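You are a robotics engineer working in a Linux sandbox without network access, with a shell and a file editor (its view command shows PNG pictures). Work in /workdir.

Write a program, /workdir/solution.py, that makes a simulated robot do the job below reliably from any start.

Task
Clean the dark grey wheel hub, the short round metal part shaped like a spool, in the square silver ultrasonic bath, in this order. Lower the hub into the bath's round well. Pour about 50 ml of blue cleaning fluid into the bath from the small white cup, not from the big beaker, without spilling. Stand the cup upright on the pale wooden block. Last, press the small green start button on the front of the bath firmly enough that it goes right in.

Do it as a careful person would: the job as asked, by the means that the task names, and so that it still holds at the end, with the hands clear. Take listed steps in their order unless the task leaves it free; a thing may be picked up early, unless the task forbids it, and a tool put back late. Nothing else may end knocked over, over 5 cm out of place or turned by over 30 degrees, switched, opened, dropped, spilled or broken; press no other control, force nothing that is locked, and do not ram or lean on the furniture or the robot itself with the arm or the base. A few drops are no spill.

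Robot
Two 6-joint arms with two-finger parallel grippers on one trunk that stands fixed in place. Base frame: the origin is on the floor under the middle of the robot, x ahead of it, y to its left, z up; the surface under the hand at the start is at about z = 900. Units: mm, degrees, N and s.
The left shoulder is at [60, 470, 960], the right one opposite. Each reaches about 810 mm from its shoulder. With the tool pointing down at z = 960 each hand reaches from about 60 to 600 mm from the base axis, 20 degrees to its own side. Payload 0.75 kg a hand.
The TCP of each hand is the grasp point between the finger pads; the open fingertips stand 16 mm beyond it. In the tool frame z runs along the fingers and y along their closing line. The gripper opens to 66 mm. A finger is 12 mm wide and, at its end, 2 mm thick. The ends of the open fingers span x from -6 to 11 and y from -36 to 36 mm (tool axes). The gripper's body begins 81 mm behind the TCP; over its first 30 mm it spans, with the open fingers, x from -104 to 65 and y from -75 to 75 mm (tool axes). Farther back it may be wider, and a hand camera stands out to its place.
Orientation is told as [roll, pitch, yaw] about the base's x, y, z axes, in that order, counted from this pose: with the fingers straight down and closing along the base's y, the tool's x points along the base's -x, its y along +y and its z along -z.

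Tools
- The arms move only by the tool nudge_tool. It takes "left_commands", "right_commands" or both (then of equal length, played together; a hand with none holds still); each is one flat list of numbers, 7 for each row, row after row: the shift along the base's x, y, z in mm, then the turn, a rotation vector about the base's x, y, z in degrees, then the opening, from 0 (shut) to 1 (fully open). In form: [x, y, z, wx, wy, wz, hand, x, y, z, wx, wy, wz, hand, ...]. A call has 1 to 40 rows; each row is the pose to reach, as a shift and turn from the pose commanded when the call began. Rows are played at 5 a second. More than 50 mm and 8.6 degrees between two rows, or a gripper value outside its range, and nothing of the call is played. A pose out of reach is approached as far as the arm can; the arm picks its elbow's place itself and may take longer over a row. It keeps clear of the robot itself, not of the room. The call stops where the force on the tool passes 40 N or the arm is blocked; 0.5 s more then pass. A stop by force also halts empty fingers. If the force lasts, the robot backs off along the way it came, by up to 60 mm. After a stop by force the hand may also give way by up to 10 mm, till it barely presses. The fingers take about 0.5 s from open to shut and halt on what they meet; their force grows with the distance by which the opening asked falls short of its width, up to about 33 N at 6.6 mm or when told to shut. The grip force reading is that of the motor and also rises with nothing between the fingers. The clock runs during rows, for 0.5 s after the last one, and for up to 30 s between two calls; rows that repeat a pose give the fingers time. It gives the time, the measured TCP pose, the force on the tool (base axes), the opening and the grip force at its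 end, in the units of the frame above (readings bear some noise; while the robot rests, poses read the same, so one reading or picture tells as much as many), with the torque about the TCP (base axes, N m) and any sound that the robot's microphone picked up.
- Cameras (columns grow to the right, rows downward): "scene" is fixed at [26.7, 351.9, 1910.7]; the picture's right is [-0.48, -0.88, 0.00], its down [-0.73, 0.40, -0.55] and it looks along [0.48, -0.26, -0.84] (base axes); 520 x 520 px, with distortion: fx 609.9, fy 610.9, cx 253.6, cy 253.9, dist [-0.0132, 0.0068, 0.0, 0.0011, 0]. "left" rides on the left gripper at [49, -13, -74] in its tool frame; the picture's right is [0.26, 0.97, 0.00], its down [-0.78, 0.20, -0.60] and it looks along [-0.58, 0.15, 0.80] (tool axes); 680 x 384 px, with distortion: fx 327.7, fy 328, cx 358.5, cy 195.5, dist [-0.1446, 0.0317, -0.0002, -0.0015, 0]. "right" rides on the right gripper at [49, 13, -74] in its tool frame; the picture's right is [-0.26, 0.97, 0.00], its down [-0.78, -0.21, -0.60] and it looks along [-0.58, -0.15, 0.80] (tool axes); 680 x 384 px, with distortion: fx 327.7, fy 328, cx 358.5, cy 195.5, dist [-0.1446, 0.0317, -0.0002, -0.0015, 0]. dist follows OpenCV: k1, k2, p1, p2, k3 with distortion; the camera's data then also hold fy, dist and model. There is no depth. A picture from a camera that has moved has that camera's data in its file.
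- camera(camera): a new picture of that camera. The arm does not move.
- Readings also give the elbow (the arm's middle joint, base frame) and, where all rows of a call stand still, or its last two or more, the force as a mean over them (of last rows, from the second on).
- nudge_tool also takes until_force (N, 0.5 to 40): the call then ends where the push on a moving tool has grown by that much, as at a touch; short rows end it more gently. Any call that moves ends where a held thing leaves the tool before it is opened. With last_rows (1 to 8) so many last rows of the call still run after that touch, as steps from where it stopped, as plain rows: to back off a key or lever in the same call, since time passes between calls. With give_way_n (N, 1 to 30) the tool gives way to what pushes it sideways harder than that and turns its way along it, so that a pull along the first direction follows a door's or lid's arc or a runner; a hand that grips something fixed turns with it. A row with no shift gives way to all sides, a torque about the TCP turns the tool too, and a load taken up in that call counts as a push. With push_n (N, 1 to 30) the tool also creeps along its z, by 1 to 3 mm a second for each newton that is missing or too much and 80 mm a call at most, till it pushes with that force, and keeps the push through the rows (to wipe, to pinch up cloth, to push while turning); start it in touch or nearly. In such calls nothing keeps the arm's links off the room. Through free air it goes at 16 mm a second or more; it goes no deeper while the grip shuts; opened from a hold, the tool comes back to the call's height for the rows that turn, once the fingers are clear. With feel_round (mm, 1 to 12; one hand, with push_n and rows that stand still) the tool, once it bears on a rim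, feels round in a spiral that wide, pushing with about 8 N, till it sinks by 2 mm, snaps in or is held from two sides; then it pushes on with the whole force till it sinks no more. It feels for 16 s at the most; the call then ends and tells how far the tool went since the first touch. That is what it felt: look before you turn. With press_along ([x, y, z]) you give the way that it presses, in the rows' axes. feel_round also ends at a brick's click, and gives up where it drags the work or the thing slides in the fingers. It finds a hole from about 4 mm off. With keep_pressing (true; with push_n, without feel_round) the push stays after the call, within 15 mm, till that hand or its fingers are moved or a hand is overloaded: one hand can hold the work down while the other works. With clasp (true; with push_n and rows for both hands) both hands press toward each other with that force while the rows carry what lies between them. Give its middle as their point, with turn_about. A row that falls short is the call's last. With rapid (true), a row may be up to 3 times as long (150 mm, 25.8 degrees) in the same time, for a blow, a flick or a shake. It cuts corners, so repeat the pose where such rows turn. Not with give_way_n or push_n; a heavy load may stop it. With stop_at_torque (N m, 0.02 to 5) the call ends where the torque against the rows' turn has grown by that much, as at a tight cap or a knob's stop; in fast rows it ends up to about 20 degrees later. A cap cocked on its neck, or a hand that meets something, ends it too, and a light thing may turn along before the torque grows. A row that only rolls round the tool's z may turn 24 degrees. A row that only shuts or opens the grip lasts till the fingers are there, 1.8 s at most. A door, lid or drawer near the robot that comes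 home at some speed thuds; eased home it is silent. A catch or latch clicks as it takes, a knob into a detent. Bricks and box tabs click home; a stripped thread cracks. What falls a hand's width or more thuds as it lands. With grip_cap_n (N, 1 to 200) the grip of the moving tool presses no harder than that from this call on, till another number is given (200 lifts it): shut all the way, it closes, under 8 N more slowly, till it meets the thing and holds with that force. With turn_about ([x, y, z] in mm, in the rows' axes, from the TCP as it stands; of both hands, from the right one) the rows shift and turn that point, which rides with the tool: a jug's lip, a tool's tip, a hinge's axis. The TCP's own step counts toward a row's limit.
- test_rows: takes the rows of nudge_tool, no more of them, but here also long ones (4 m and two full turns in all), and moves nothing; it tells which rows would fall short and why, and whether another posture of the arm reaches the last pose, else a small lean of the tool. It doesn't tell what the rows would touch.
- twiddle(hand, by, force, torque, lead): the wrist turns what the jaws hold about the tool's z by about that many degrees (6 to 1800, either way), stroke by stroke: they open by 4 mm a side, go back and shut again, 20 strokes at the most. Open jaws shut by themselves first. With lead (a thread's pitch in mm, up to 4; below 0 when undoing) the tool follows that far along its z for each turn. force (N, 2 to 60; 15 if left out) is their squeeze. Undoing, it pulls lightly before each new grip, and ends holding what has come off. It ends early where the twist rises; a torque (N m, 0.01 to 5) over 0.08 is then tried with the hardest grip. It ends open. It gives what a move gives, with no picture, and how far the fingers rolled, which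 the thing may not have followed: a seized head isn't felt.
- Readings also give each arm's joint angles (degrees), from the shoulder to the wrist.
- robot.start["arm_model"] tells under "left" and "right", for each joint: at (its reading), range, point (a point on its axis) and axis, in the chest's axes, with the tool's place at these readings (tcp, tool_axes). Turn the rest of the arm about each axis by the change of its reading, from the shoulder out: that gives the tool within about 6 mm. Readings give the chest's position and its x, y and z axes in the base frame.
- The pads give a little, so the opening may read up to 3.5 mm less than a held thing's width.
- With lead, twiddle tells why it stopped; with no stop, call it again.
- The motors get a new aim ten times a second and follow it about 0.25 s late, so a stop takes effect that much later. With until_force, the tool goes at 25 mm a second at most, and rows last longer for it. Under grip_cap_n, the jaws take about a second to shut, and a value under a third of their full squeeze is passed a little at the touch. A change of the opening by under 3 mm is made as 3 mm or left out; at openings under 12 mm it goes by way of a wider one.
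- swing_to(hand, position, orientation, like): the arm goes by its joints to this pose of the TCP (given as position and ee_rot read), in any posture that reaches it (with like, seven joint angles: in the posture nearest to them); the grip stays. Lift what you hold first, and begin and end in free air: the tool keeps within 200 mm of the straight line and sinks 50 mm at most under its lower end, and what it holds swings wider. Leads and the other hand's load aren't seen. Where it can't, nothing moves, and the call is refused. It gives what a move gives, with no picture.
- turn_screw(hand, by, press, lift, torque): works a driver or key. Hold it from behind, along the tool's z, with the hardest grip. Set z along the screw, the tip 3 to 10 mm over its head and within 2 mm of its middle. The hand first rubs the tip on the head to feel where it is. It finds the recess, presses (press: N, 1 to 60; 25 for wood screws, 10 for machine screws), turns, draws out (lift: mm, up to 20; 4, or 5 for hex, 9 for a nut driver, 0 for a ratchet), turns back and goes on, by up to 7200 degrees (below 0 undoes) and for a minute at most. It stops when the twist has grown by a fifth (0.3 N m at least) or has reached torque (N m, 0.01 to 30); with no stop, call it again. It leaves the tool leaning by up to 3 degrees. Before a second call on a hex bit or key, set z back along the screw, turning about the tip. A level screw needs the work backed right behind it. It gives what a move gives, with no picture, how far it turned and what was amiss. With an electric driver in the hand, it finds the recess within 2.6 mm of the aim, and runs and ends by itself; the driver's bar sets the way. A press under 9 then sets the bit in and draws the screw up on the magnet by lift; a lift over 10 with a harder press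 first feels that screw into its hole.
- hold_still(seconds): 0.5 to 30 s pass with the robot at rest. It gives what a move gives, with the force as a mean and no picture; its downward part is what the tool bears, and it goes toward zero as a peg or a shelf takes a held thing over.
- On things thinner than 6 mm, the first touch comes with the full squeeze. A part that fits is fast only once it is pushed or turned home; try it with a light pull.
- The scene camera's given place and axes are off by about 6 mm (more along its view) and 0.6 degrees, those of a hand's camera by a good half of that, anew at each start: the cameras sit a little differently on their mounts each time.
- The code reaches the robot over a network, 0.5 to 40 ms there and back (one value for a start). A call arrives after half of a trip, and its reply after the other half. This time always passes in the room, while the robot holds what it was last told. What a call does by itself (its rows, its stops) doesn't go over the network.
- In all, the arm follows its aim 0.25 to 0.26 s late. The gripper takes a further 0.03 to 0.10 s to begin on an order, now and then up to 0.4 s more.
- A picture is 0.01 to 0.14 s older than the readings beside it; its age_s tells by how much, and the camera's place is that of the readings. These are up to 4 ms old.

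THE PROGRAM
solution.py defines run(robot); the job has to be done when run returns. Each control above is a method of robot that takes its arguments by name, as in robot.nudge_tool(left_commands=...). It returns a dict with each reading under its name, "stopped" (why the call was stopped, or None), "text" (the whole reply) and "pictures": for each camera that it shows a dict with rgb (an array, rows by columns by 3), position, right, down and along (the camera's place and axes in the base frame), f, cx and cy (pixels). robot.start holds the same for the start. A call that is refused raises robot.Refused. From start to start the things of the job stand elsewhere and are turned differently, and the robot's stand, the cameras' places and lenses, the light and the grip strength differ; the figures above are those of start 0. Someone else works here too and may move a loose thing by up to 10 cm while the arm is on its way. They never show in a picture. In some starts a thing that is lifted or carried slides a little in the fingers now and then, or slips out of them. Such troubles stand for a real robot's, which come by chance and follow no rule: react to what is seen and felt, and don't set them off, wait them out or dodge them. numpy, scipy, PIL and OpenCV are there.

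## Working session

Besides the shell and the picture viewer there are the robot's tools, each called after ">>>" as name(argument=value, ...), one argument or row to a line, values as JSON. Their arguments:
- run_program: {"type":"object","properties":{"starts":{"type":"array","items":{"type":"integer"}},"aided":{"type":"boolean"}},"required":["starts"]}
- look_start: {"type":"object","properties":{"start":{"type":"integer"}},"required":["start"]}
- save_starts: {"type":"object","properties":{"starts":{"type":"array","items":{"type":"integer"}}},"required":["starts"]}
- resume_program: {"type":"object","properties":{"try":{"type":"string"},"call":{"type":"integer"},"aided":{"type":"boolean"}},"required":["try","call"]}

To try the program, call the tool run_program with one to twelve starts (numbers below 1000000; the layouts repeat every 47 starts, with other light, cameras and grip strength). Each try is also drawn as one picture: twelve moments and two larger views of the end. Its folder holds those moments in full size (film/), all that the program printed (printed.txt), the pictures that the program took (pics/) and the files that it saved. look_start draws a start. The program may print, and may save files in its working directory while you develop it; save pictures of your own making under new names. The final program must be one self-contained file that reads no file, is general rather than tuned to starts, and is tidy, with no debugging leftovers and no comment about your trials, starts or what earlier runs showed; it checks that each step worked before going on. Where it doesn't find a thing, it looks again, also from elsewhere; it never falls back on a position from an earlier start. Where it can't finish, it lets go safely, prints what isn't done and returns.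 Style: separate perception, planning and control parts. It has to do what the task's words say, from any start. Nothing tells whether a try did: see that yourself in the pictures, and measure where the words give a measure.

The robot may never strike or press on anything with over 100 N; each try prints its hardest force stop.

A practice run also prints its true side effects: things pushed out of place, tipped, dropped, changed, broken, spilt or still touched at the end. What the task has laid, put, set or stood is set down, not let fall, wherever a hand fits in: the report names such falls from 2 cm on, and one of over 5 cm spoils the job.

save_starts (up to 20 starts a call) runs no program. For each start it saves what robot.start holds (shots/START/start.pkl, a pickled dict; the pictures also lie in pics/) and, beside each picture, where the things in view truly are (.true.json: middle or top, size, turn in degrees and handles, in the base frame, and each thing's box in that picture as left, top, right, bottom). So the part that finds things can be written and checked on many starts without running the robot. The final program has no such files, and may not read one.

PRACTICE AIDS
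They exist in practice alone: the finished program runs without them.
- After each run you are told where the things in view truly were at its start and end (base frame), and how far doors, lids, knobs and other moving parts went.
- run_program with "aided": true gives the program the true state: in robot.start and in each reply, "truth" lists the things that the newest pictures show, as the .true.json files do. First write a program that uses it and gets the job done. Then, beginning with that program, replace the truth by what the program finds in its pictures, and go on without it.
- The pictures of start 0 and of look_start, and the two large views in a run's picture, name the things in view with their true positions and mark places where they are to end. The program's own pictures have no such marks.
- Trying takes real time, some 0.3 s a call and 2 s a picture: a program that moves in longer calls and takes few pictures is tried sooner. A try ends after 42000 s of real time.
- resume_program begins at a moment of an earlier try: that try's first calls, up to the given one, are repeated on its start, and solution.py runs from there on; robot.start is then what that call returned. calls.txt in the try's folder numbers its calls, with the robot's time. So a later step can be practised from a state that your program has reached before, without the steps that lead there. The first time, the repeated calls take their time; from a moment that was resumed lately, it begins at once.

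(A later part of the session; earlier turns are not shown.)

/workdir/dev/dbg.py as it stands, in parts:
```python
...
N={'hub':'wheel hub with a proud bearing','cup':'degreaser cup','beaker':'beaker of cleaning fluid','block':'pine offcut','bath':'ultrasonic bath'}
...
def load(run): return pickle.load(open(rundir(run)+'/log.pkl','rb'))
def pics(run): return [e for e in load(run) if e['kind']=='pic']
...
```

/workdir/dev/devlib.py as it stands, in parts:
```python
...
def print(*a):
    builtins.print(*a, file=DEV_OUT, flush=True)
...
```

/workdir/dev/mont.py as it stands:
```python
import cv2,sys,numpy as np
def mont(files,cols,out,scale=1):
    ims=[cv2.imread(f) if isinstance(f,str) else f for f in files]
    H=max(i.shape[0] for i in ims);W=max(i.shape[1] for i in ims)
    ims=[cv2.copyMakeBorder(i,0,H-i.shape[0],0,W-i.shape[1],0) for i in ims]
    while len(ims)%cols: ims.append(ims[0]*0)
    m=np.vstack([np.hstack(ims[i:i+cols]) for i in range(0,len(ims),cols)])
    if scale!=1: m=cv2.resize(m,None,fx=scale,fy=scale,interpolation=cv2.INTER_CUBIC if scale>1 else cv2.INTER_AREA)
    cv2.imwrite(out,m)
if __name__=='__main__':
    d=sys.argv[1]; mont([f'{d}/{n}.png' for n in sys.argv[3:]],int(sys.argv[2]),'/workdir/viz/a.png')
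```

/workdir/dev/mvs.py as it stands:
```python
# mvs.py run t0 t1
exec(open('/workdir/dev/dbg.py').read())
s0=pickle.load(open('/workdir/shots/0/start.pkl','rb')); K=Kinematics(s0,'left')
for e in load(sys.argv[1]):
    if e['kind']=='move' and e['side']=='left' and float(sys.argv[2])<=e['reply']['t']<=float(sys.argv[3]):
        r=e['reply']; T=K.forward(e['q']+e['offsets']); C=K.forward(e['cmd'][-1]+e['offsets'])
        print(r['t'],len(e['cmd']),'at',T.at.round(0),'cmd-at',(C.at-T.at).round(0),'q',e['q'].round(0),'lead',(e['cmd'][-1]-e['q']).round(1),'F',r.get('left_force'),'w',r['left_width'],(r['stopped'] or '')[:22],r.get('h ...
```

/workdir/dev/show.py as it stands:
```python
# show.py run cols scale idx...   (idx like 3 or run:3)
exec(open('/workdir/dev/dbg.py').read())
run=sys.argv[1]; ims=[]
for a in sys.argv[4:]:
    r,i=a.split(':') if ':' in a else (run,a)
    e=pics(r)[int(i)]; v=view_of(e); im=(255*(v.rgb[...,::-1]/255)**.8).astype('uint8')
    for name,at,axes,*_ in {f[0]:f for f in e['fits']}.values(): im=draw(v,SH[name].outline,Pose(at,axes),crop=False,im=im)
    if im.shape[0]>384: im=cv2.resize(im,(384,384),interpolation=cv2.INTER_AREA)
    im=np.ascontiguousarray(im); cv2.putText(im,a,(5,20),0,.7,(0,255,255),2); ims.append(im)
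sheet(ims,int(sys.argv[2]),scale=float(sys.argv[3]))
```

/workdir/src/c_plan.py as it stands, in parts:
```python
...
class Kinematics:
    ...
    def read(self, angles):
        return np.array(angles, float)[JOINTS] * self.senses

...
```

>>> run_program(
  starts=[4,6,9,14,15,16,17,22],
  aided=true,
)

```text
start 4: the program ran to its end; ended at 109 s after 78 calls; force stops 0; side effects: none; picture: runs/022_start4/film.png
truly, at the start (base frame, mm): wheel hub with a proud bearing middle [272.0, 101.0, 922.0], turned 65.0 degrees; ultrasonic bath middle [616.0, 150.0, 970.0], turned -90.0 degrees; degreaser cup middle [461.0, -15.0, 935.0], turned -42.0 degrees; pine offcut middle [476.0, -155.0, 917.0], turned 36.0 degrees; ultrasonic bath start button middle [510.0, 85.0, 935.0], slid to -0.0 (shut 0.0, open 4.0); tarnished brass strip middle [279.0, -515.0, 906.0], turned 90.0 degrees; red charger clip middle [438.0, 560.0, 946.0], turned 90.0 degrees; beaker of cleaning fluid middle [418.0, 330.0, 965.0], turned 90.0 degrees; red charger lead middle [401.0, 515.0, 908.0]; black charger clip middle [438.0, 640.0, 946.0], turned 90.0 degrees; rusty steel bar middle [338.0, -300.0, 906.0], turned -90.0 degrees; oily rag middle [320.0, 244.0, 902.0], its own corners [[375.0, 217.0, 901.0], [373.0, 217.0, 903.0], [265.0, 219.0, 903.0], [266.0, 219.0, 901.0]], 72% lying open; black charger lead middle [401.0, 685.0, 908.0]; car charger dial middle [597.0, 558.0, 975.0], turned to 0.0 degrees (shut 0.0, open 140.0); greasy sprocket middle [310.0, -750.0, 901.0], turned 90.0 degrees; bench polisher switch middle [565.0, -300.0, 934.0], turned to -14.0 degrees (shut -14.0, open 14.0)
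truly, at the end (base frame, mm): wheel hub with a proud bearing middle [597.0, 119.0, 996.0], turned 69.0 degrees; ultrasonic bath middle [616.0, 150.0, 970.0], turned -90.0 degrees; degreaser cup middle [475.0, -150.0, 969.0], turned -69.0 degrees; pine offcut middle [476.0, -155.0, 917.0], turned 36.0 degrees; ultrasonic bath start button middle [510.0, 85.0, 935.0], slid to -0.0 (shut 0.0, open 4.0); hub bearing middle [597.0, 119.0, 1024.0], slid to 0.0 (shut 0.0, open 9.0); oily rag middle [320.0, 244.0, 902.0], its own corners [[375.0, 217.0, 901.0], [373.0, 217.0, 903.0], [265.0, 219.0, 903.0], [266.0, 219.0, 901.0]], 72% lying open; beaker of cleaning fluid middle [418.0, 330.0, 965.0], turned 90.0 degrees; rusty steel bar middle [338.0, -300.0, 906.0], turned -90.0 degrees; tarnished brass strip middle [279.0, -515.0, 906.0], turned 90.0 degrees; bench polisher switch middle [565.0, -300.0, 934.0], turned to -14.0 degrees (shut -14.0, open 14.0); wire wheel and mop middle [638.0, -300.0, 1030.0], turned to 0.0 degrees (shut 0.0, open 360.0); ultrasonic bath cord middle [798.0, 124.0, 938.0]; ultrasonic bath plug middle [837.0, 100.0, 1080.0], turned -90.0 degrees; red charger lead middle [401.0, 515.0, 908.0]
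truly, parts that move: ultrasonic bath start button slides from 0 (shut) to 4 (open) mm: -0 at the start, -0 to 4 on the way, -0 at the end; car charger dial turns from 0 (shut) to 140 (open) degrees: 0 at the start, 0 to 0 on the way, 0 at the end; bench polisher switch turns from -14 (shut) to 14 (open) degrees: -14 at the start, -14 to -14 on the way, -14 at the end; wire wheel and mop turns from 0 (shut) to 360 (open) degrees: 0 at the start, 0 to 0 on the way, 0 at the end; hub bearing slides from 0 (shut) to 9 (open) mm: 0 at the start, 0 to 0 on the way, 0 at the end; earth strips drawer slides from 0 (shut) to 115 (open) mm: 0 at the start, 0 to 0 on the way, 0 at the end; speaker relays drawer slides from 0 (shut) to 115 (open) mm: 0 at the start, 0 to 0 on the way, 0 at the end; speaker strips drawer slides from 0 (shut) to 115 (open) mm: 0 at the start, 0 to 0 on the way, 0 at the end
POUR t 92.8 V 78.2 last 69.2
LEFT 76.5 poured 1.7 t 97.1
PRESS 7.0 [ 1.5 -5.  -2.4] ['click'] [-15.7, 12.4, 2.0] t 107.9
DONE t 109.4

start 6: the program ran to its end; ended at 145 s after 94 calls; force stops 1, the hardest at 40 N; side effects: none; picture: runs/022_start6/film.png
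truly, at the start (base frame, mm): wheel hub with a proud bearing middle [251.0, 119.0, 922.0], turned 112.0 degrees; ultrasonic bath middle [627.0, 48.0, 970.0], turned -103.0 degrees; degreaser cup middle [415.0, -11.0, 935.0], turned -160.0 degrees; pine offcut middle [446.0, -209.0, 917.0], turned -92.0 degrees; ultrasonic bath start button middle [509.0, 8.0, 935.0], slid to -0.0 (shut 0.0, open 4.0); red charger clip middle [438.0, 510.0, 946.0], turned 90.0 degrees; red charger lead middle [401.0, 465.0, 908.0]; tarnished brass strip middle [279.0, -565.0, 906.0], turned 90.0 degrees; black charger clip middle [438.0, 590.0, 946.0], turned 90.0 degrees; rusty steel bar middle [338.0, -350.0, 906.0], turned -90.0 degrees; beaker of cleaning fluid middle [418.0, 280.0, 965.0], turned 90.0 degrees; black charger lead middle [401.0, 635.0, 908.0]; car charger dial middle [597.0, 508.0, 975.0], turned to 0.0 degrees (shut 0.0, open 140.0); bench polisher switch middle [565.0, -350.0, 934.0], turned to -14.0 degrees (shut -14.0, open 14.0); oily rag middle [320.0, 194.0, 902.0], its own corners [[375.0, 167.0, 901.0], [373.0, 167.0, 903.0], [265.0, 169.0, 903.0], [266.0, 169.0, 901.0]], 72% lying open; wire wheel and mop middle [638.0, -350.0, 1030.0], turned to 0.0 degrees (shut 0.0, open 360.0)
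truly, at the end (base frame, mm): wheel hub with a proud bearing middle [626.0, 83.0, 996.0], turned 138.0 degrees; ultrasonic bath middle [628.0, 47.0, 970.0], turned -102.0 degrees; degreaser cup middle [456.0, -170.0, 969.0], turned -164.0 degrees; pine offcut middle [446.0, -209.0, 917.0], turned -92.0 degrees; ultrasonic bath start button middle [511.0, 6.0, 935.0], slid to -0.0 (shut 0.0, open 4.0); hub bearing middle [626.0, 83.0, 1024.0], slid to 0.0 (shut 0.0, open 9.0); oily rag middle [320.0, 194.0, 902.0], its own corners [[375.0, 167.0, 901.0], [373.0, 167.0, 903.0], [265.0, 169.0, 903.0], [266.0, 169.0, 901.0]], 72% lying open; beaker of cleaning fluid middle [418.0, 280.0, 965.0], turned 90.0 degrees; wire wheel and mop middle [638.0, -350.0, 1030.0], turned to 0.0 degrees (shut 0.0, open 360.0); rusty steel bar middle [338.0, -350.0, 906.0], turned -90.0 degrees; bench polisher switch middle [565.0, -350.0, 934.0], turned to -14.0 degrees (shut -14.0, open 14.0); ultrasonic bath cord middle [804.0, 31.0, 941.0]; tarnished brass strip middle [279.0, -565.0, 906.0], turned 90.0 degrees; 6 mm drills box middle [725.0, -455.0, 1398.0], turned -97.0 degrees; 5 mm drills box middle [731.0, -357.0, 1398.0], turned -92.0 degrees; 4 mm drills box middle [729.0, -261.0, 1398.0], turned -84.0 degrees
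truly, parts that move: ultrasonic bath start button slides from 0 (shut) to 4 (open) mm: -0 at the start, -0 to 4 on the way, -0 at the end; car charger dial turns from 0 (shut) to 140 (open) degrees: 0 at the start, 0 to 0 on the way, 0 at the end; bench polisher switch turns from -14 (shut) to 14 (open) degrees: -14 at the start, -14 to -14 on the way, -14 at the end; wire wheel and mop turns from 0 (shut) to 360 (open) degrees: 0 at the start, 0 to 0 on the way, 0 at the end; hub bearing slides from 0 (shut) to 9 (open) mm: 0 at the start, 0 to 0 on the way, 0 at the end; earth strips drawer slides from 0 (shut) to 115 (open) mm: 0 at the start, 0 to 0 on the way, 0 at the end; speaker relays drawer slides from 0 (shut) to 115 (open) mm: 0 at the start, 0 to 0 on the way, 0 at the end; speaker strips drawer slides from 0 (shut) to 115 (open) mm: 0 at the start, 0 to 0 on the way, 0 at the end
POUR t 114.3 V 70.5 last 73.1
LEFT 68.8 poured 1.6 t 127.3
PRESS 7.0 [ 3.1 -5.  -3.6] ['click'] [-19.2, 20.4, 1.5] t 143.9
DONE t 145.4

start 9: the program ran to its end; ended at 150 s after 97 calls; force stops 1, the hardest at 40 N; side effects: none; picture: runs/022_start9/film.png
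truly, at the start (base frame, mm): wheel hub with a proud bearing middle [307.0, 212.0, 922.0], turned 171.0 degrees; ultrasonic bath middle [649.0, 183.0, 970.0], turned -88.0 degrees; degreaser cup middle [460.0, 129.0, 935.0], turned 167.0 degrees; pine offcut middle [272.0, 50.0, 917.0], turned -59.0 degrees; ultrasonic bath start button middle [544.0, 115.0, 935.0], slid to -0.0 (shut 0.0, open 4.0); beaker of cleaning fluid middle [418.0, 380.0, 965.0], turned 90.0 degrees; tarnished brass strip middle [279.0, -465.0, 906.0], turned 90.0 degrees; red charger lead middle [401.0, 565.0, 908.0]; red charger clip middle [438.0, 610.0, 946.0], turned 90.0 degrees; oily rag middle [320.0, 294.0, 902.0], its own corners [[375.0, 267.0, 901.0], [373.0, 267.0, 903.0], [265.0, 269.0, 903.0], [266.0, 269.0, 901.0]], 72% lying open; hub bearing middle [307.0, 212.0, 950.0], slid to 0.0 (shut 0.0, open 9.0); greasy sprocket middle [310.0, -700.0, 901.0], turned 90.0 degrees; rusty steel bar middle [338.0, -250.0, 906.0], turned -90.0 degrees; car charger dial middle [597.0, 608.0, 975.0], turned to 0.0 degrees (shut 0.0, open 140.0); black charger lead middle [401.0, 735.0, 908.0]; bench polisher switch middle [565.0, -250.0, 934.0], turned to -14.0 degrees (shut -14.0, open 14.0)
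truly, at the end (base frame, mm): wheel hub with a proud bearing middle [633.0, 154.0, 996.0], turned -179.0 degrees; ultrasonic bath middle [649.0, 183.0, 970.0], turned -88.0 degrees; degreaser cup middle [275.0, 47.0, 969.0], turned 137.0 degrees; pine offcut middle [272.0, 50.0, 917.0], turned -59.0 degrees; ultrasonic bath start button middle [544.0, 115.0, 935.0], slid to -0.0 (shut 0.0, open 4.0); hub bearing middle [633.0, 154.0, 1024.0], slid to 0.0 (shut 0.0, open 9.0); oily rag middle [320.0, 294.0, 902.0], its own corners [[375.0, 267.0, 901.0], [373.0, 267.0, 903.0], [265.0, 269.0, 903.0], [266.0, 269.0, 901.0]], 72% lying open; beaker of cleaning fluid middle [418.0, 380.0, 965.0], turned 90.0 degrees; tarnished brass strip middle [279.0, -465.0, 906.0], turned 90.0 degrees; rusty steel bar middle [338.0, -250.0, 906.0], turned -90.0 degrees; ultrasonic bath cord middle [818.0, 165.0, 938.0]; ultrasonic bath plug middle [837.0, 150.0, 1080.0], turned -90.0 degrees; bench polisher switch middle [565.0, -250.0, 934.0], turned to -14.0 degrees (shut -14.0, open 14.0); wire wheel and mop middle [638.0, -250.0, 1030.0], turned to 0.0 degrees (shut 0.0, open 360.0); greasy sprocket middle [310.0, -700.0, 901.0], turned 90.0 degrees
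truly, parts that move: ultrasonic bath start button slides from 0 (shut) to 4 (open) mm: -0 at the start, -0 to 3.8 on the way, -0 at the end; hub bearing slides from 0 (shut) to 9 (open) mm: 0 at the start, 0 to 0 on the way, 0 at the end; car charger dial turns from 0 (shut) to 140 (open) degrees: 0 at the start, 0 to 0 on the way, 0 at the end; bench polisher switch turns from -14 (shut) to 14 (open) degrees: -14 at the start, -14 to -14 on the way, -14 at the end; wire wheel and mop turns from 0 (shut) to 360 (open) degrees: 0 at the start, 0 to 0 on the way, 0 at the end; earth strips drawer slides from 0 (shut) to 115 (open) mm: 0 at the start, 0 to 0 on the way, 0 at the end; bell strips drawer slides from 0 (shut) to 115 (open) mm: 0 at the start, 0 to 0 on the way, 0 at the end; speaker strips drawer slides from 0 (shut) to 115 (open) mm: 0 at the start, 0 to 0 on the way, 0 at the end
SETBACK 29.8 stopped in row 4 (left hand): the held thing left the tool; the commanded pose is now the measured one
POUR t 131.5 V 96.7 last 61.7
LEFT 94.7 poured 1.9 t 137.3
PRESS 7.0 [ 1.  -5.4 -1.8] ['click'] [-18.5, 15.3, 0.8] t 148.0
DONE t 149.6

start 14: the program ran to its end; ended at 129 s after 90 calls; force stops 0; side effects: none; picture: runs/022_start14/film.png
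truly, at the start (base frame, mm): wheel hub with a proud bearing middle [302.0, 170.0, 922.0], turned -161.0 degrees; ultrasonic bath middle [557.0, 145.0, 970.0], turned -83.0 degrees; degreaser cup middle [263.0, 33.0, 935.0], turned 132.0 degrees; pine offcut middle [450.0, -93.0, 917.0], turned -173.0 degrees; ultrasonic bath start button middle [459.0, 67.0, 935.0], slid to -0.0 (shut 0.0, open 4.0); tarnished brass strip middle [279.0, -515.0, 906.0], turned 90.0 degrees; red charger clip middle [438.0, 560.0, 946.0], turned 90.0 degrees; beaker of cleaning fluid middle [418.0, 330.0, 965.0], turned 90.0 degrees; red charger lead middle [401.0, 515.0, 908.0]; black charger clip middle [438.0, 640.0, 946.0], turned 90.0 degrees; rusty steel bar middle [338.0, -300.0, 906.0], turned -90.0 degrees; oily rag middle [320.0, 244.0, 902.0], its own corners [[375.0, 217.0, 901.0], [373.0, 217.0, 903.0], [265.0, 219.0, 903.0], [266.0, 219.0, 901.0]], 72% lying open; black charger lead middle [401.0, 685.0, 908.0]; car charger dial middle [597.0, 558.0, 975.0], turned to 0.0 degrees (shut 0.0, open 140.0); hub bearing middle [302.0, 170.0, 950.0], slid to 0.0 (shut 0.0, open 9.0); greasy sprocket middle [310.0, -750.0, 901.0], turned 90.0 degrees
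truly, at the end (base frame, mm): wheel hub with a proud bearing middle [536.0, 114.0, 996.0], turned -161.0 degrees; ultrasonic bath middle [557.0, 145.0, 970.0], turned -83.0 degrees; degreaser cup middle [450.0, -94.0, 969.0], turned 136.0 degrees; pine offcut middle [450.0, -93.0, 917.0], turned -173.0 degrees; ultrasonic bath start button middle [459.0, 67.0, 935.0], slid to -0.0 (shut 0.0, open 4.0); hub bearing middle [536.0, 114.0, 1024.0], slid to 0.0 (shut 0.0, open 9.0); oily rag middle [320.0, 244.0, 902.0], its own corners [[375.0, 217.0, 901.0], [373.0, 217.0, 903.0], [265.0, 219.0, 903.0], [266.0, 219.0, 901.0]], 72% lying open; beaker of cleaning fluid middle [418.0, 330.0, 965.0], turned 90.0 degrees; rusty steel bar middle [338.0, -300.0, 906.0], turned -90.0 degrees; bench polisher switch middle [565.0, -300.0, 934.0], turned to -14.0 degrees (shut -14.0, open 14.0); wire wheel and mop middle [638.0, -300.0, 1030.0], turned to 0.0 degrees (shut 0.0, open 360.0); ultrasonic bath cord middle [761.0, 131.0, 940.0]; ultrasonic bath plug middle [837.0, 100.0, 1080.0], turned -90.0 degrees
truly, parts that move: ultrasonic bath start button slides from 0 (shut) to 4 (open) mm: -0 at the start, -0 to 4 on the way, -0 at the end; car charger dial turns from 0 (shut) to 140 (open) degrees: 0 at the start, 0 to 0 on the way, 0 at the end; hub bearing slides from 0 (shut) to 9 (open) mm: 0 at the start, 0 to 0 on the way, 0 at the end; bench polisher switch turns from -14 (shut) to 14 (open) degrees: -14 at the start, -14 to -14 on the way, -14 at the end; wire wheel and mop turns from 0 (shut) to 360 (open) degrees: 0 at the start, 0 to 0 on the way, 0 at the end; bell strips drawer slides from 0 (shut) to 115 (open) mm: 0 at the start, 0 to 0 on the way, 0 at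 the end; earth strips drawer slides from 0 (shut) to 115 (open) mm: 0 at the start, 0 to 0 on the way, 0 at the end; speaker strips drawer slides from 0 (shut) to 115 (open) mm: 0 at the start, 0 to 0 on the way, 0 at the end
POUR t 113.4 V 97.5 last 61.4
LEFT 97.5 poured 0.0 t 116.8
PRESS 7.0 [ 3.4 -2.1 -1.2] ['click'] [-12.6, 13.8, 0.7] t 127.3
DONE t 128.9

start 15: the program ran to its end; ended at 208 s after 131 calls; force stops 2, the hardest at 82 N; side effects: none; picture: runs/022_start15/film.png
truly, at the start (base frame, mm): wheel hub with a proud bearing middle [260.0, 208.0, 922.0], turned 31.0 degrees; ultrasonic bath middle [719.0, 267.0, 970.0], turned -99.0 degrees; degreaser cup middle [455.0, 167.0, 935.0], turned 66.0 degrees; pine offcut middle [441.0, 36.0, 917.0], turned -3.0 degrees; ultrasonic bath start button middle [604.0, 220.0, 935.0], slid to -0.0 (shut 0.0, open 4.0); beaker of cleaning fluid middle [418.0, 480.0, 965.0], turned 90.0 degrees; oily rag middle [320.0, 394.0, 902.0], its own corners [[375.0, 367.0, 901.0], [373.0, 367.0, 903.0], [265.0, 369.0, 903.0], [266.0, 369.0, 901.0]], 72% lying open; tarnished brass strip middle [279.0, -365.0, 906.0], turned 90.0 degrees; greasy sprocket middle [310.0, -600.0, 901.0], turned 90.0 degrees; red charger lead middle [401.0, 665.0, 908.0]; hub bearing middle [260.0, 208.0, 950.0], slid to 0.0 (shut 0.0, open 9.0); pillar drill on button middle [474.0, -725.0, 1415.0], slid to -0.0 (shut 0.0, open 4.0); rusty steel bar middle [338.0, -150.0, 906.0], turned -90.0 degrees; car charger dial middle [597.0, 708.0, 975.0], turned to 0.0 degrees (shut 0.0, open 140.0)
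truly, at the end (base frame, mm): wheel hub with a proud bearing middle [706.0, 242.0, 996.0], turned 63.0 degrees; ultrasonic bath middle [719.0, 267.0, 970.0], turned -99.0 degrees; degreaser cup middle [445.0, 34.0, 969.0], turned 56.0 degrees; pine offcut middle [441.0, 36.0, 917.0], turned -3.0 degrees; ultrasonic bath start button middle [604.0, 220.0, 935.0], slid to -0.0 (shut 0.0, open 4.0); hub bearing middle [706.0, 242.0, 1024.0], slid to 0.0 (shut 0.0, open 9.0); tarnished brass strip middle [279.0, -365.0, 906.0], turned 90.0 degrees; beaker of cleaning fluid middle [418.0, 480.0, 965.0], turned 90.0 degrees; oily rag middle [320.0, 394.0, 902.0], its own corners [[375.0, 367.0, 901.0], [373.0, 367.0, 903.0], [265.0, 369.0, 903.0], [266.0, 369.0, 901.0]], 72% lying open; ultrasonic bath plug middle [837.0, 250.0, 1080.0], turned -90.0 degrees; rusty steel bar middle [338.0, -150.0, 906.0], turned -90.0 degrees; greasy sprocket middle [310.0, -600.0, 901.0], turned 90.0 degrees; bench polisher switch middle [565.0, -150.0, 934.0], turned to -14.0 degrees (shut -14.0, open 14.0); wire wheel and mop middle [638.0, -150.0, 1030.0], turned to 0.0 degrees (shut 0.0, open 360.0); speaker strips drawer middle [767.0, 198.0, 1323.0], slid to 0.0 (shut 0.0, open 115.0); drill chuck middle [518.0, -750.0, 1243.0], turned to 0.0 degrees (shut 0.0, open 360.0)
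truly, parts that move: ultrasonic bath start button slides from 0 (shut) to 4 (open) mm: -0 at the start, -0 to 4 on the way, -0 at the end; hub bearing slides from 0 (shut) to 9 (open) mm: 0 at the start, 0 to 0 on the way, 0 at the end; pillar drill on button slides from 0 (shut) to 4 (open) mm: -0 at the start, -0 to -0 on the way, -0 at the end; car charger dial turns from 0 (shut) to 140 (open) degrees: 0 at the start, 0 to 0 on the way, 0 at the end; earth strips drawer slides from 0 (shut) to 115 (open) mm: 0 at the start, 0 to 0 on the way, -0 at the end; speaker strips drawer slides from 0 (shut) to 115 (open) mm: 0 at the start, 0 to 0 on the way, 0 at the end; bell strips drawer slides from 0 (shut) to 115 (open) mm: 0 at the start, 0 to 0 on the way, 0 at the end; speaker relays drawer slides from 0 (shut) to 115 (open) mm: 0 at the start, 0 to 0 on the way, 0 at the end
SETBACK 40.1 stopped in row 20 (left hand): the force on the tool passed its limit at 82 N (the readings are from after the stop); the commanded pose is now the measured one
POUR t 191.0 V 97.8 last 61.3
LEFT 96.4 poured 1.4 t 196.1
PRESS 7.0 [ 4.  -3.  -5.6] ['click'] [-20.7, 10.9, 1.1] t 206.9
DONE t 208.4

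start 16: the program ran to its end; ended at 119 s after 76 calls; force stops 0; side effects: none; picture: runs/022_start16/film.png
truly, at the start (base frame, mm): wheel hub with a proud bearing middle [264.0, 292.0, 922.0], turned -117.0 degrees; ultrasonic bath middle [705.0, 297.0, 973.0], turned -99.0 degrees; degreaser cup middle [283.0, 189.0, 935.0], turned 179.0 degrees; pine offcut middle [403.0, 29.0, 917.0], turned 160.0 degrees; ultrasonic bath start button middle [591.0, 248.0, 935.0], slid to -0.0 (shut 0.0, open 4.0); beaker of cleaning fluid middle [418.0, 480.0, 965.0], turned 90.0 degrees; oily rag middle [320.0, 394.0, 902.0], its own corners [[375.0, 367.0, 901.0], [373.0, 367.0, 903.0], [265.0, 369.0, 903.0], [266.0, 369.0, 901.0]], 72% lying open; tarnished brass strip middle [279.0, -365.0, 906.0], turned 90.0 degrees; hub bearing middle [264.0, 292.0, 950.0], slid to 0.0 (shut 0.0, open 9.0); greasy sprocket middle [310.0, -600.0, 901.0], turned 90.0 degrees; red charger lead middle [401.0, 665.0, 908.0]; drill quill middle [518.0, -750.0, 1319.0], slid to -0.0 (shut 0.0, open 60.0); pillar drill on button middle [474.0, -725.0, 1415.0], slid to -0.0 (shut 0.0, open 4.0); rusty steel bar middle [338.0, -150.0, 906.0], turned -90.0 degrees; car charger dial middle [597.0, 708.0, 975.0], turned to 0.0 degrees (shut 0.0, open 140.0)
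truly, at the end (base frame, mm): wheel hub with a proud bearing middle [699.0, 258.0, 999.0], turned -80.0 degrees; ultrasonic bath middle [706.0, 296.0, 973.0], turned -98.0 degrees; degreaser cup middle [400.0, 28.0, 969.0], turned 178.0 degrees; pine offcut middle [403.0, 29.0, 917.0], turned 160.0 degrees; ultrasonic bath start button middle [593.0, 246.0, 935.0], slid to -0.0 (shut 0.0, open 4.0); hub bearing middle [699.0, 258.0, 1027.0], slid to 0.0 (shut 0.0, open 9.0); beaker of cleaning fluid middle [418.0, 480.0, 965.0], turned 90.0 degrees; tarnished brass strip middle [279.0, -365.0, 906.0], turned 90.0 degrees; oily rag middle [320.0, 394.0, 902.0], its own corners [[375.0, 367.0, 901.0], [373.0, 367.0, 903.0], [265.0, 369.0, 903.0], [266.0, 369.0, 901.0]], 72% lying open; ultrasonic bath plug middle [837.0, 250.0, 1080.0], turned -90.0 degrees; rusty steel bar middle [338.0, -150.0, 906.0], turned -90.0 degrees; greasy sprocket middle [310.0, -600.0, 901.0], turned 90.0 degrees; bench polisher switch middle [565.0, -150.0, 934.0], turned to -14.0 degrees (shut -14.0, open 14.0); wire wheel and mop middle [638.0, -150.0, 1030.0], turned to 0.0 degrees (shut 0.0, open 360.0); earth strips drawer middle [767.0, 313.0, 1323.0], slid to 0.0 (shut 0.0, open 115.0); speaker strips drawer middle [767.0, 198.0, 1323.0], slid to 0.0 (shut 0.0, open 115.0)
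truly, parts that move: ultrasonic bath start button slides from 0 (shut) to 4 (open) mm: -0 at the start, -0 to 4 on the way, -0 at the end; hub bearing slides from 0 (shut) to 9 (open) mm: 0 at the start, 0 to 0 on the way, 0 at the end; drill quill slides from 0 (shut) to 60 (open) mm: -0 at the start, -0 to -0 on the way, -0 at the end; pillar drill on button slides from 0 (shut) to 4 (open) mm: -0 at the start, -0 to -0 on the way, -0 at the end; car charger dial turns from 0 (shut) to 140 (open) degrees: 0 at the start, 0 to 0 on the way, 0 at the end; earth strips drawer slides from 0 (shut) to 115 (open) mm: 0 at the start, 0 to 0 on the way, 0 at the end; bell strips drawer slides from 0 (shut) to 115 (open) mm: 0 at the start, 0 to 0 on the way, 0 at the end; speaker strips drawer slides from 0 (shut) to 115 (open) mm: 0 at the start, 0 to 0 on the way, 0 at the end
POUR t 102.5 V 88.5 last 64.8
LEFT 87.8 poured 0.6 t 106.9
PRESS 7.0 [ 5.1 -2.3 -2. ] ['click'] [-18.4, 7.0, 1.8] t 117.9
DONE t 119.5

start 17: the program ran to its end; ended at 132 s after 83 calls; force stops 0; side effects: none; picture: runs/022_start17/film.png
truly, at the start (base frame, mm): wheel hub with a proud bearing middle [271.0, 68.0, 922.0], turned -71.0 degrees; ultrasonic bath middle [684.0, 136.0, 970.0], turned -87.0 degrees; degreaser cup middle [495.0, -4.0, 935.0], turned -20.0 degrees; pine offcut middle [302.0, -75.0, 917.0], turned 160.0 degrees; ultrasonic bath start button middle [581.0, 66.0, 935.0], slid to -0.0 (shut 0.0, open 4.0); red charger clip middle [438.0, 510.0, 946.0], turned 90.0 degrees; red charger lead middle [401.0, 465.0, 908.0]; tarnished brass strip middle [279.0, -565.0, 906.0], turned 90.0 degrees; black charger clip middle [438.0, 590.0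, 946.0], turned 90.0 degrees; rusty steel bar middle [338.0, -350.0, 906.0], turned -90.0 degrees; beaker of cleaning fluid middle [418.0, 280.0, 965.0], turned 90.0 degrees; black charger lead middle [401.0, 635.0, 908.0]; car charger dial middle [597.0, 508.0, 975.0], turned to 0.0 degrees (shut 0.0, open 140.0); bench polisher switch middle [565.0, -350.0, 934.0], turned to -14.0 degrees (shut -14.0, open 14.0); oily rag middle [320.0, 194.0, 902.0], its own corners [[375.0, 167.0, 901.0], [373.0, 167.0, 903.0], [265.0, 169.0, 903.0], [266.0, 169.0, 901.0]], 72% lying open; wire wheel and mop middle [638.0, -350.0, 1030.0], turned to 0.0 degrees (shut 0.0, open 360.0)
truly, at the end (base frame, mm): wheel hub with a proud bearing middle [672.0, 170.0, 996.0], turned -35.0 degrees; ultrasonic bath middle [684.0, 136.0, 970.0], turned -87.0 degrees; degreaser cup middle [299.0, -76.0, 969.0], turned -27.0 degrees; pine offcut middle [302.0, -75.0, 917.0], turned 160.0 degrees; ultrasonic bath start button middle [581.0, 66.0, 935.0], slid to -0.0 (shut 0.0, open 4.0); hub bearing middle [672.0, 170.0, 1024.0], slid to 0.0 (shut 0.0, open 9.0); beaker of cleaning fluid middle [418.0, 280.0, 965.0], turned 90.0 degrees; oily rag middle [320.0, 194.0, 902.0], its own corners [[375.0, 167.0, 901.0], [373.0, 167.0, 903.0], [265.0, 169.0, 903.0], [266.0, 169.0, 901.0]], 72% lying open; rusty steel bar middle [338.0, -350.0, 906.0], turned -90.0 degrees; ultrasonic bath cord middle [823.0, 86.0, 941.0]; ultrasonic bath plug middle [837.0, 50.0, 1080.0], turned -90.0 degrees; bench polisher switch middle [565.0, -350.0, 934.0], turned to -14.0 degrees (shut -14.0, open 14.0); wire wheel and mop middle [638.0, -350.0, 1030.0], turned to 0.0 degrees (shut 0.0, open 360.0); speaker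 strip middle [763.0, 9.0, 1315.0], turned -97.0 degrees; earth strip middle [760.0, 126.0, 1315.0], turned -95.0 degrees; red charger lead middle [401.0, 465.0, 908.0]
truly, parts that move: ultrasonic bath start button slides from 0 (shut) to 4 (open) mm: -0 at the start, -0 to 4 on the way, -0 at the end; car charger dial turns from 0 (shut) to 140 (open) degrees: 0 at the start, 0 to 0 on the way, 0 at the end; bench polisher switch turns from -14 (shut) to 14 (open) degrees: -14 at the start, -14 to -14 on the way, -14 at the end; wire wheel and mop turns from 0 (shut) to 360 (open) degrees: 0 at the start, 0 to 0 on the way, 0 at the end; hub bearing slides from 0 (shut) to 9 (open) mm: 0 at the start, 0 to 0 on the way, 0 at the end; bell strips drawer slides from 0 (shut) to 115 (open) mm: 0 at the start, 0 to 0 on the way, 0 at the end; earth strips drawer slides from 0 (shut) to 115 (open) mm: 0 at the start, 0 to 0 on the way, 0 at the end; trailer strips drawer slides from 0 (shut) to 115 (open) mm: 0 at the start, 0 to 0 on the way, 0 at the end
POUR t 114.5 V 71.8 last 72.4
LEFT 68.0 poured 3.8 t 118.6
PRESS 7.0 [ 1.7 -2.6 -4.7] ['click'] [-18.3, 15.8, 1.1] t 130.9
DONE t 132.4

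start 22: the program ran to its end; ended at 130 s after 91 calls; force stops 0; side effects: none; picture: runs/022_start22/film.png
truly, at the start (base frame, mm): wheel hub with a proud bearing middle [260.0, 89.0, 922.0], turned 4.0 degrees; ultrasonic bath middle [579.0, 98.0, 970.0], turned -110.0 degrees; degreaser cup middle [389.0, 85.0, 935.0], turned 30.0 degrees; pine offcut middle [279.0, -66.0, 917.0], turned 150.0 degrees; ultrasonic bath start button middle [457.0, 73.0, 935.0], slid to -0.0 (shut 0.0, open 4.0); beaker of cleaning fluid middle [418.0, 380.0, 965.0], turned 90.0 degrees; tarnished brass strip middle [279.0, -465.0, 906.0], turned 90.0 degrees; red charger lead middle [401.0, 565.0, 908.0]; red charger clip middle [438.0, 610.0, 946.0], turned 90.0 degrees; oily rag middle [320.0, 294.0, 902.0], its own corners [[375.0, 267.0, 901.0], [373.0, 267.0, 903.0], [265.0, 269.0, 903.0], [266.0, 269.0, 901.0]], 72% lying open; rusty steel bar middle [338.0, -250.0, 906.0], turned -90.0 degrees; greasy sprocket middle [310.0, -700.0, 901.0], turned 90.0 degrees; car charger dial middle [597.0, 608.0, 975.0], turned to 0.0 degrees (shut 0.0, open 140.0); black charger lead middle [401.0, 735.0, 908.0]; bench polisher switch middle [565.0, -250.0, 934.0], turned to -14.0 degrees (shut -14.0, open 14.0); wire wheel and mop middle [638.0, -250.0, 1030.0], turned to 0.0 degrees (shut 0.0, open 360.0)
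truly, at the end (base frame, mm): wheel hub with a proud bearing middle [604.0, 125.0, 996.0], turned 47.0 degrees; ultrasonic bath middle [581.0, 97.0, 970.0], turned -109.0 degrees; degreaser cup middle [280.0, -65.0, 969.0], turned 5.0 degrees; pine offcut middle [279.0, -66.0, 917.0], turned 150.0 degrees; ultrasonic bath start button middle [459.0, 70.0, 935.0], slid to -0.0 (shut 0.0, open 4.0); hub bearing middle [604.0, 125.0, 1024.0], slid to 0.0 (shut 0.0, open 9.0); oily rag middle [320.0, 294.0, 902.0], its own corners [[375.0, 267.0, 901.0], [373.0, 267.0, 903.0], [265.0, 269.0, 903.0], [266.0, 269.0, 901.0]], 72% lying open; beaker of cleaning fluid middle [418.0, 380.0, 965.0], turned 90.0 degrees; rusty steel bar middle [338.0, -250.0, 906.0], turned -90.0 degrees; tarnished brass strip middle [279.0, -465.0, 906.0], turned 90.0 degrees; ultrasonic bath cord middle [770.0, 98.0, 945.0]; bench polisher switch middle [565.0, -250.0, 934.0], turned to -14.0 degrees (shut -14.0, open 14.0); wire wheel and mop middle [638.0, -250.0, 1030.0], turned to 0.0 degrees (shut 0.0, open 360.0); ultrasonic bath plug middle [837.0, 150.0, 1080.0], turned -90.0 degrees
truly, parts that move: ultrasonic bath start button slides from 0 (shut) to 4 (open) mm: -0 at the start, -0 to 4 on the way, -0 at the end; car charger dial turns from 0 (shut) to 140 (open) degrees: 0 at the start, 0 to 0 on the way, 0 at the end; bench polisher switch turns from -14 (shut) to 14 (open) degrees: -14 at the start, -14 to -14 on the way, -14 at the end; wire wheel and mop turns from 0 (shut) to 360 (open) degrees: 0 at the start, 0 to 0 on the way, 0 at the end; hub bearing slides from 0 (shut) to 9 (open) mm: 0 at the start, 0 to 0 on the way, 0 at the end; earth strips drawer slides from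 0 (shut) to 115 (open) mm: 0 at the start, 0 to 0 on the way, 0 at the end; speaker strips drawer slides from 0 (shut) to 115 (open) mm: 0 at the start, 0 to 0 on the way, 0 at the end; drill chuck turns from 0 (shut) to 360 (open) degrees: 0 at the start, 0 to 0 on the way, 0 at the end
SETBACK 61.9 there is no way to reach the block and the button
SETBACK 76.0 there is no way to reach the block and the button
POUR t 115.0 V 95.5 last 62.1
LEFT 92.2 poured 3.3 t 118.6
PRESS 7.0 [ 3.2 -7.1 -1.4] ['click'] [-17.6, 13.3, 1.9] t 128.8
DONE t 130.3
```

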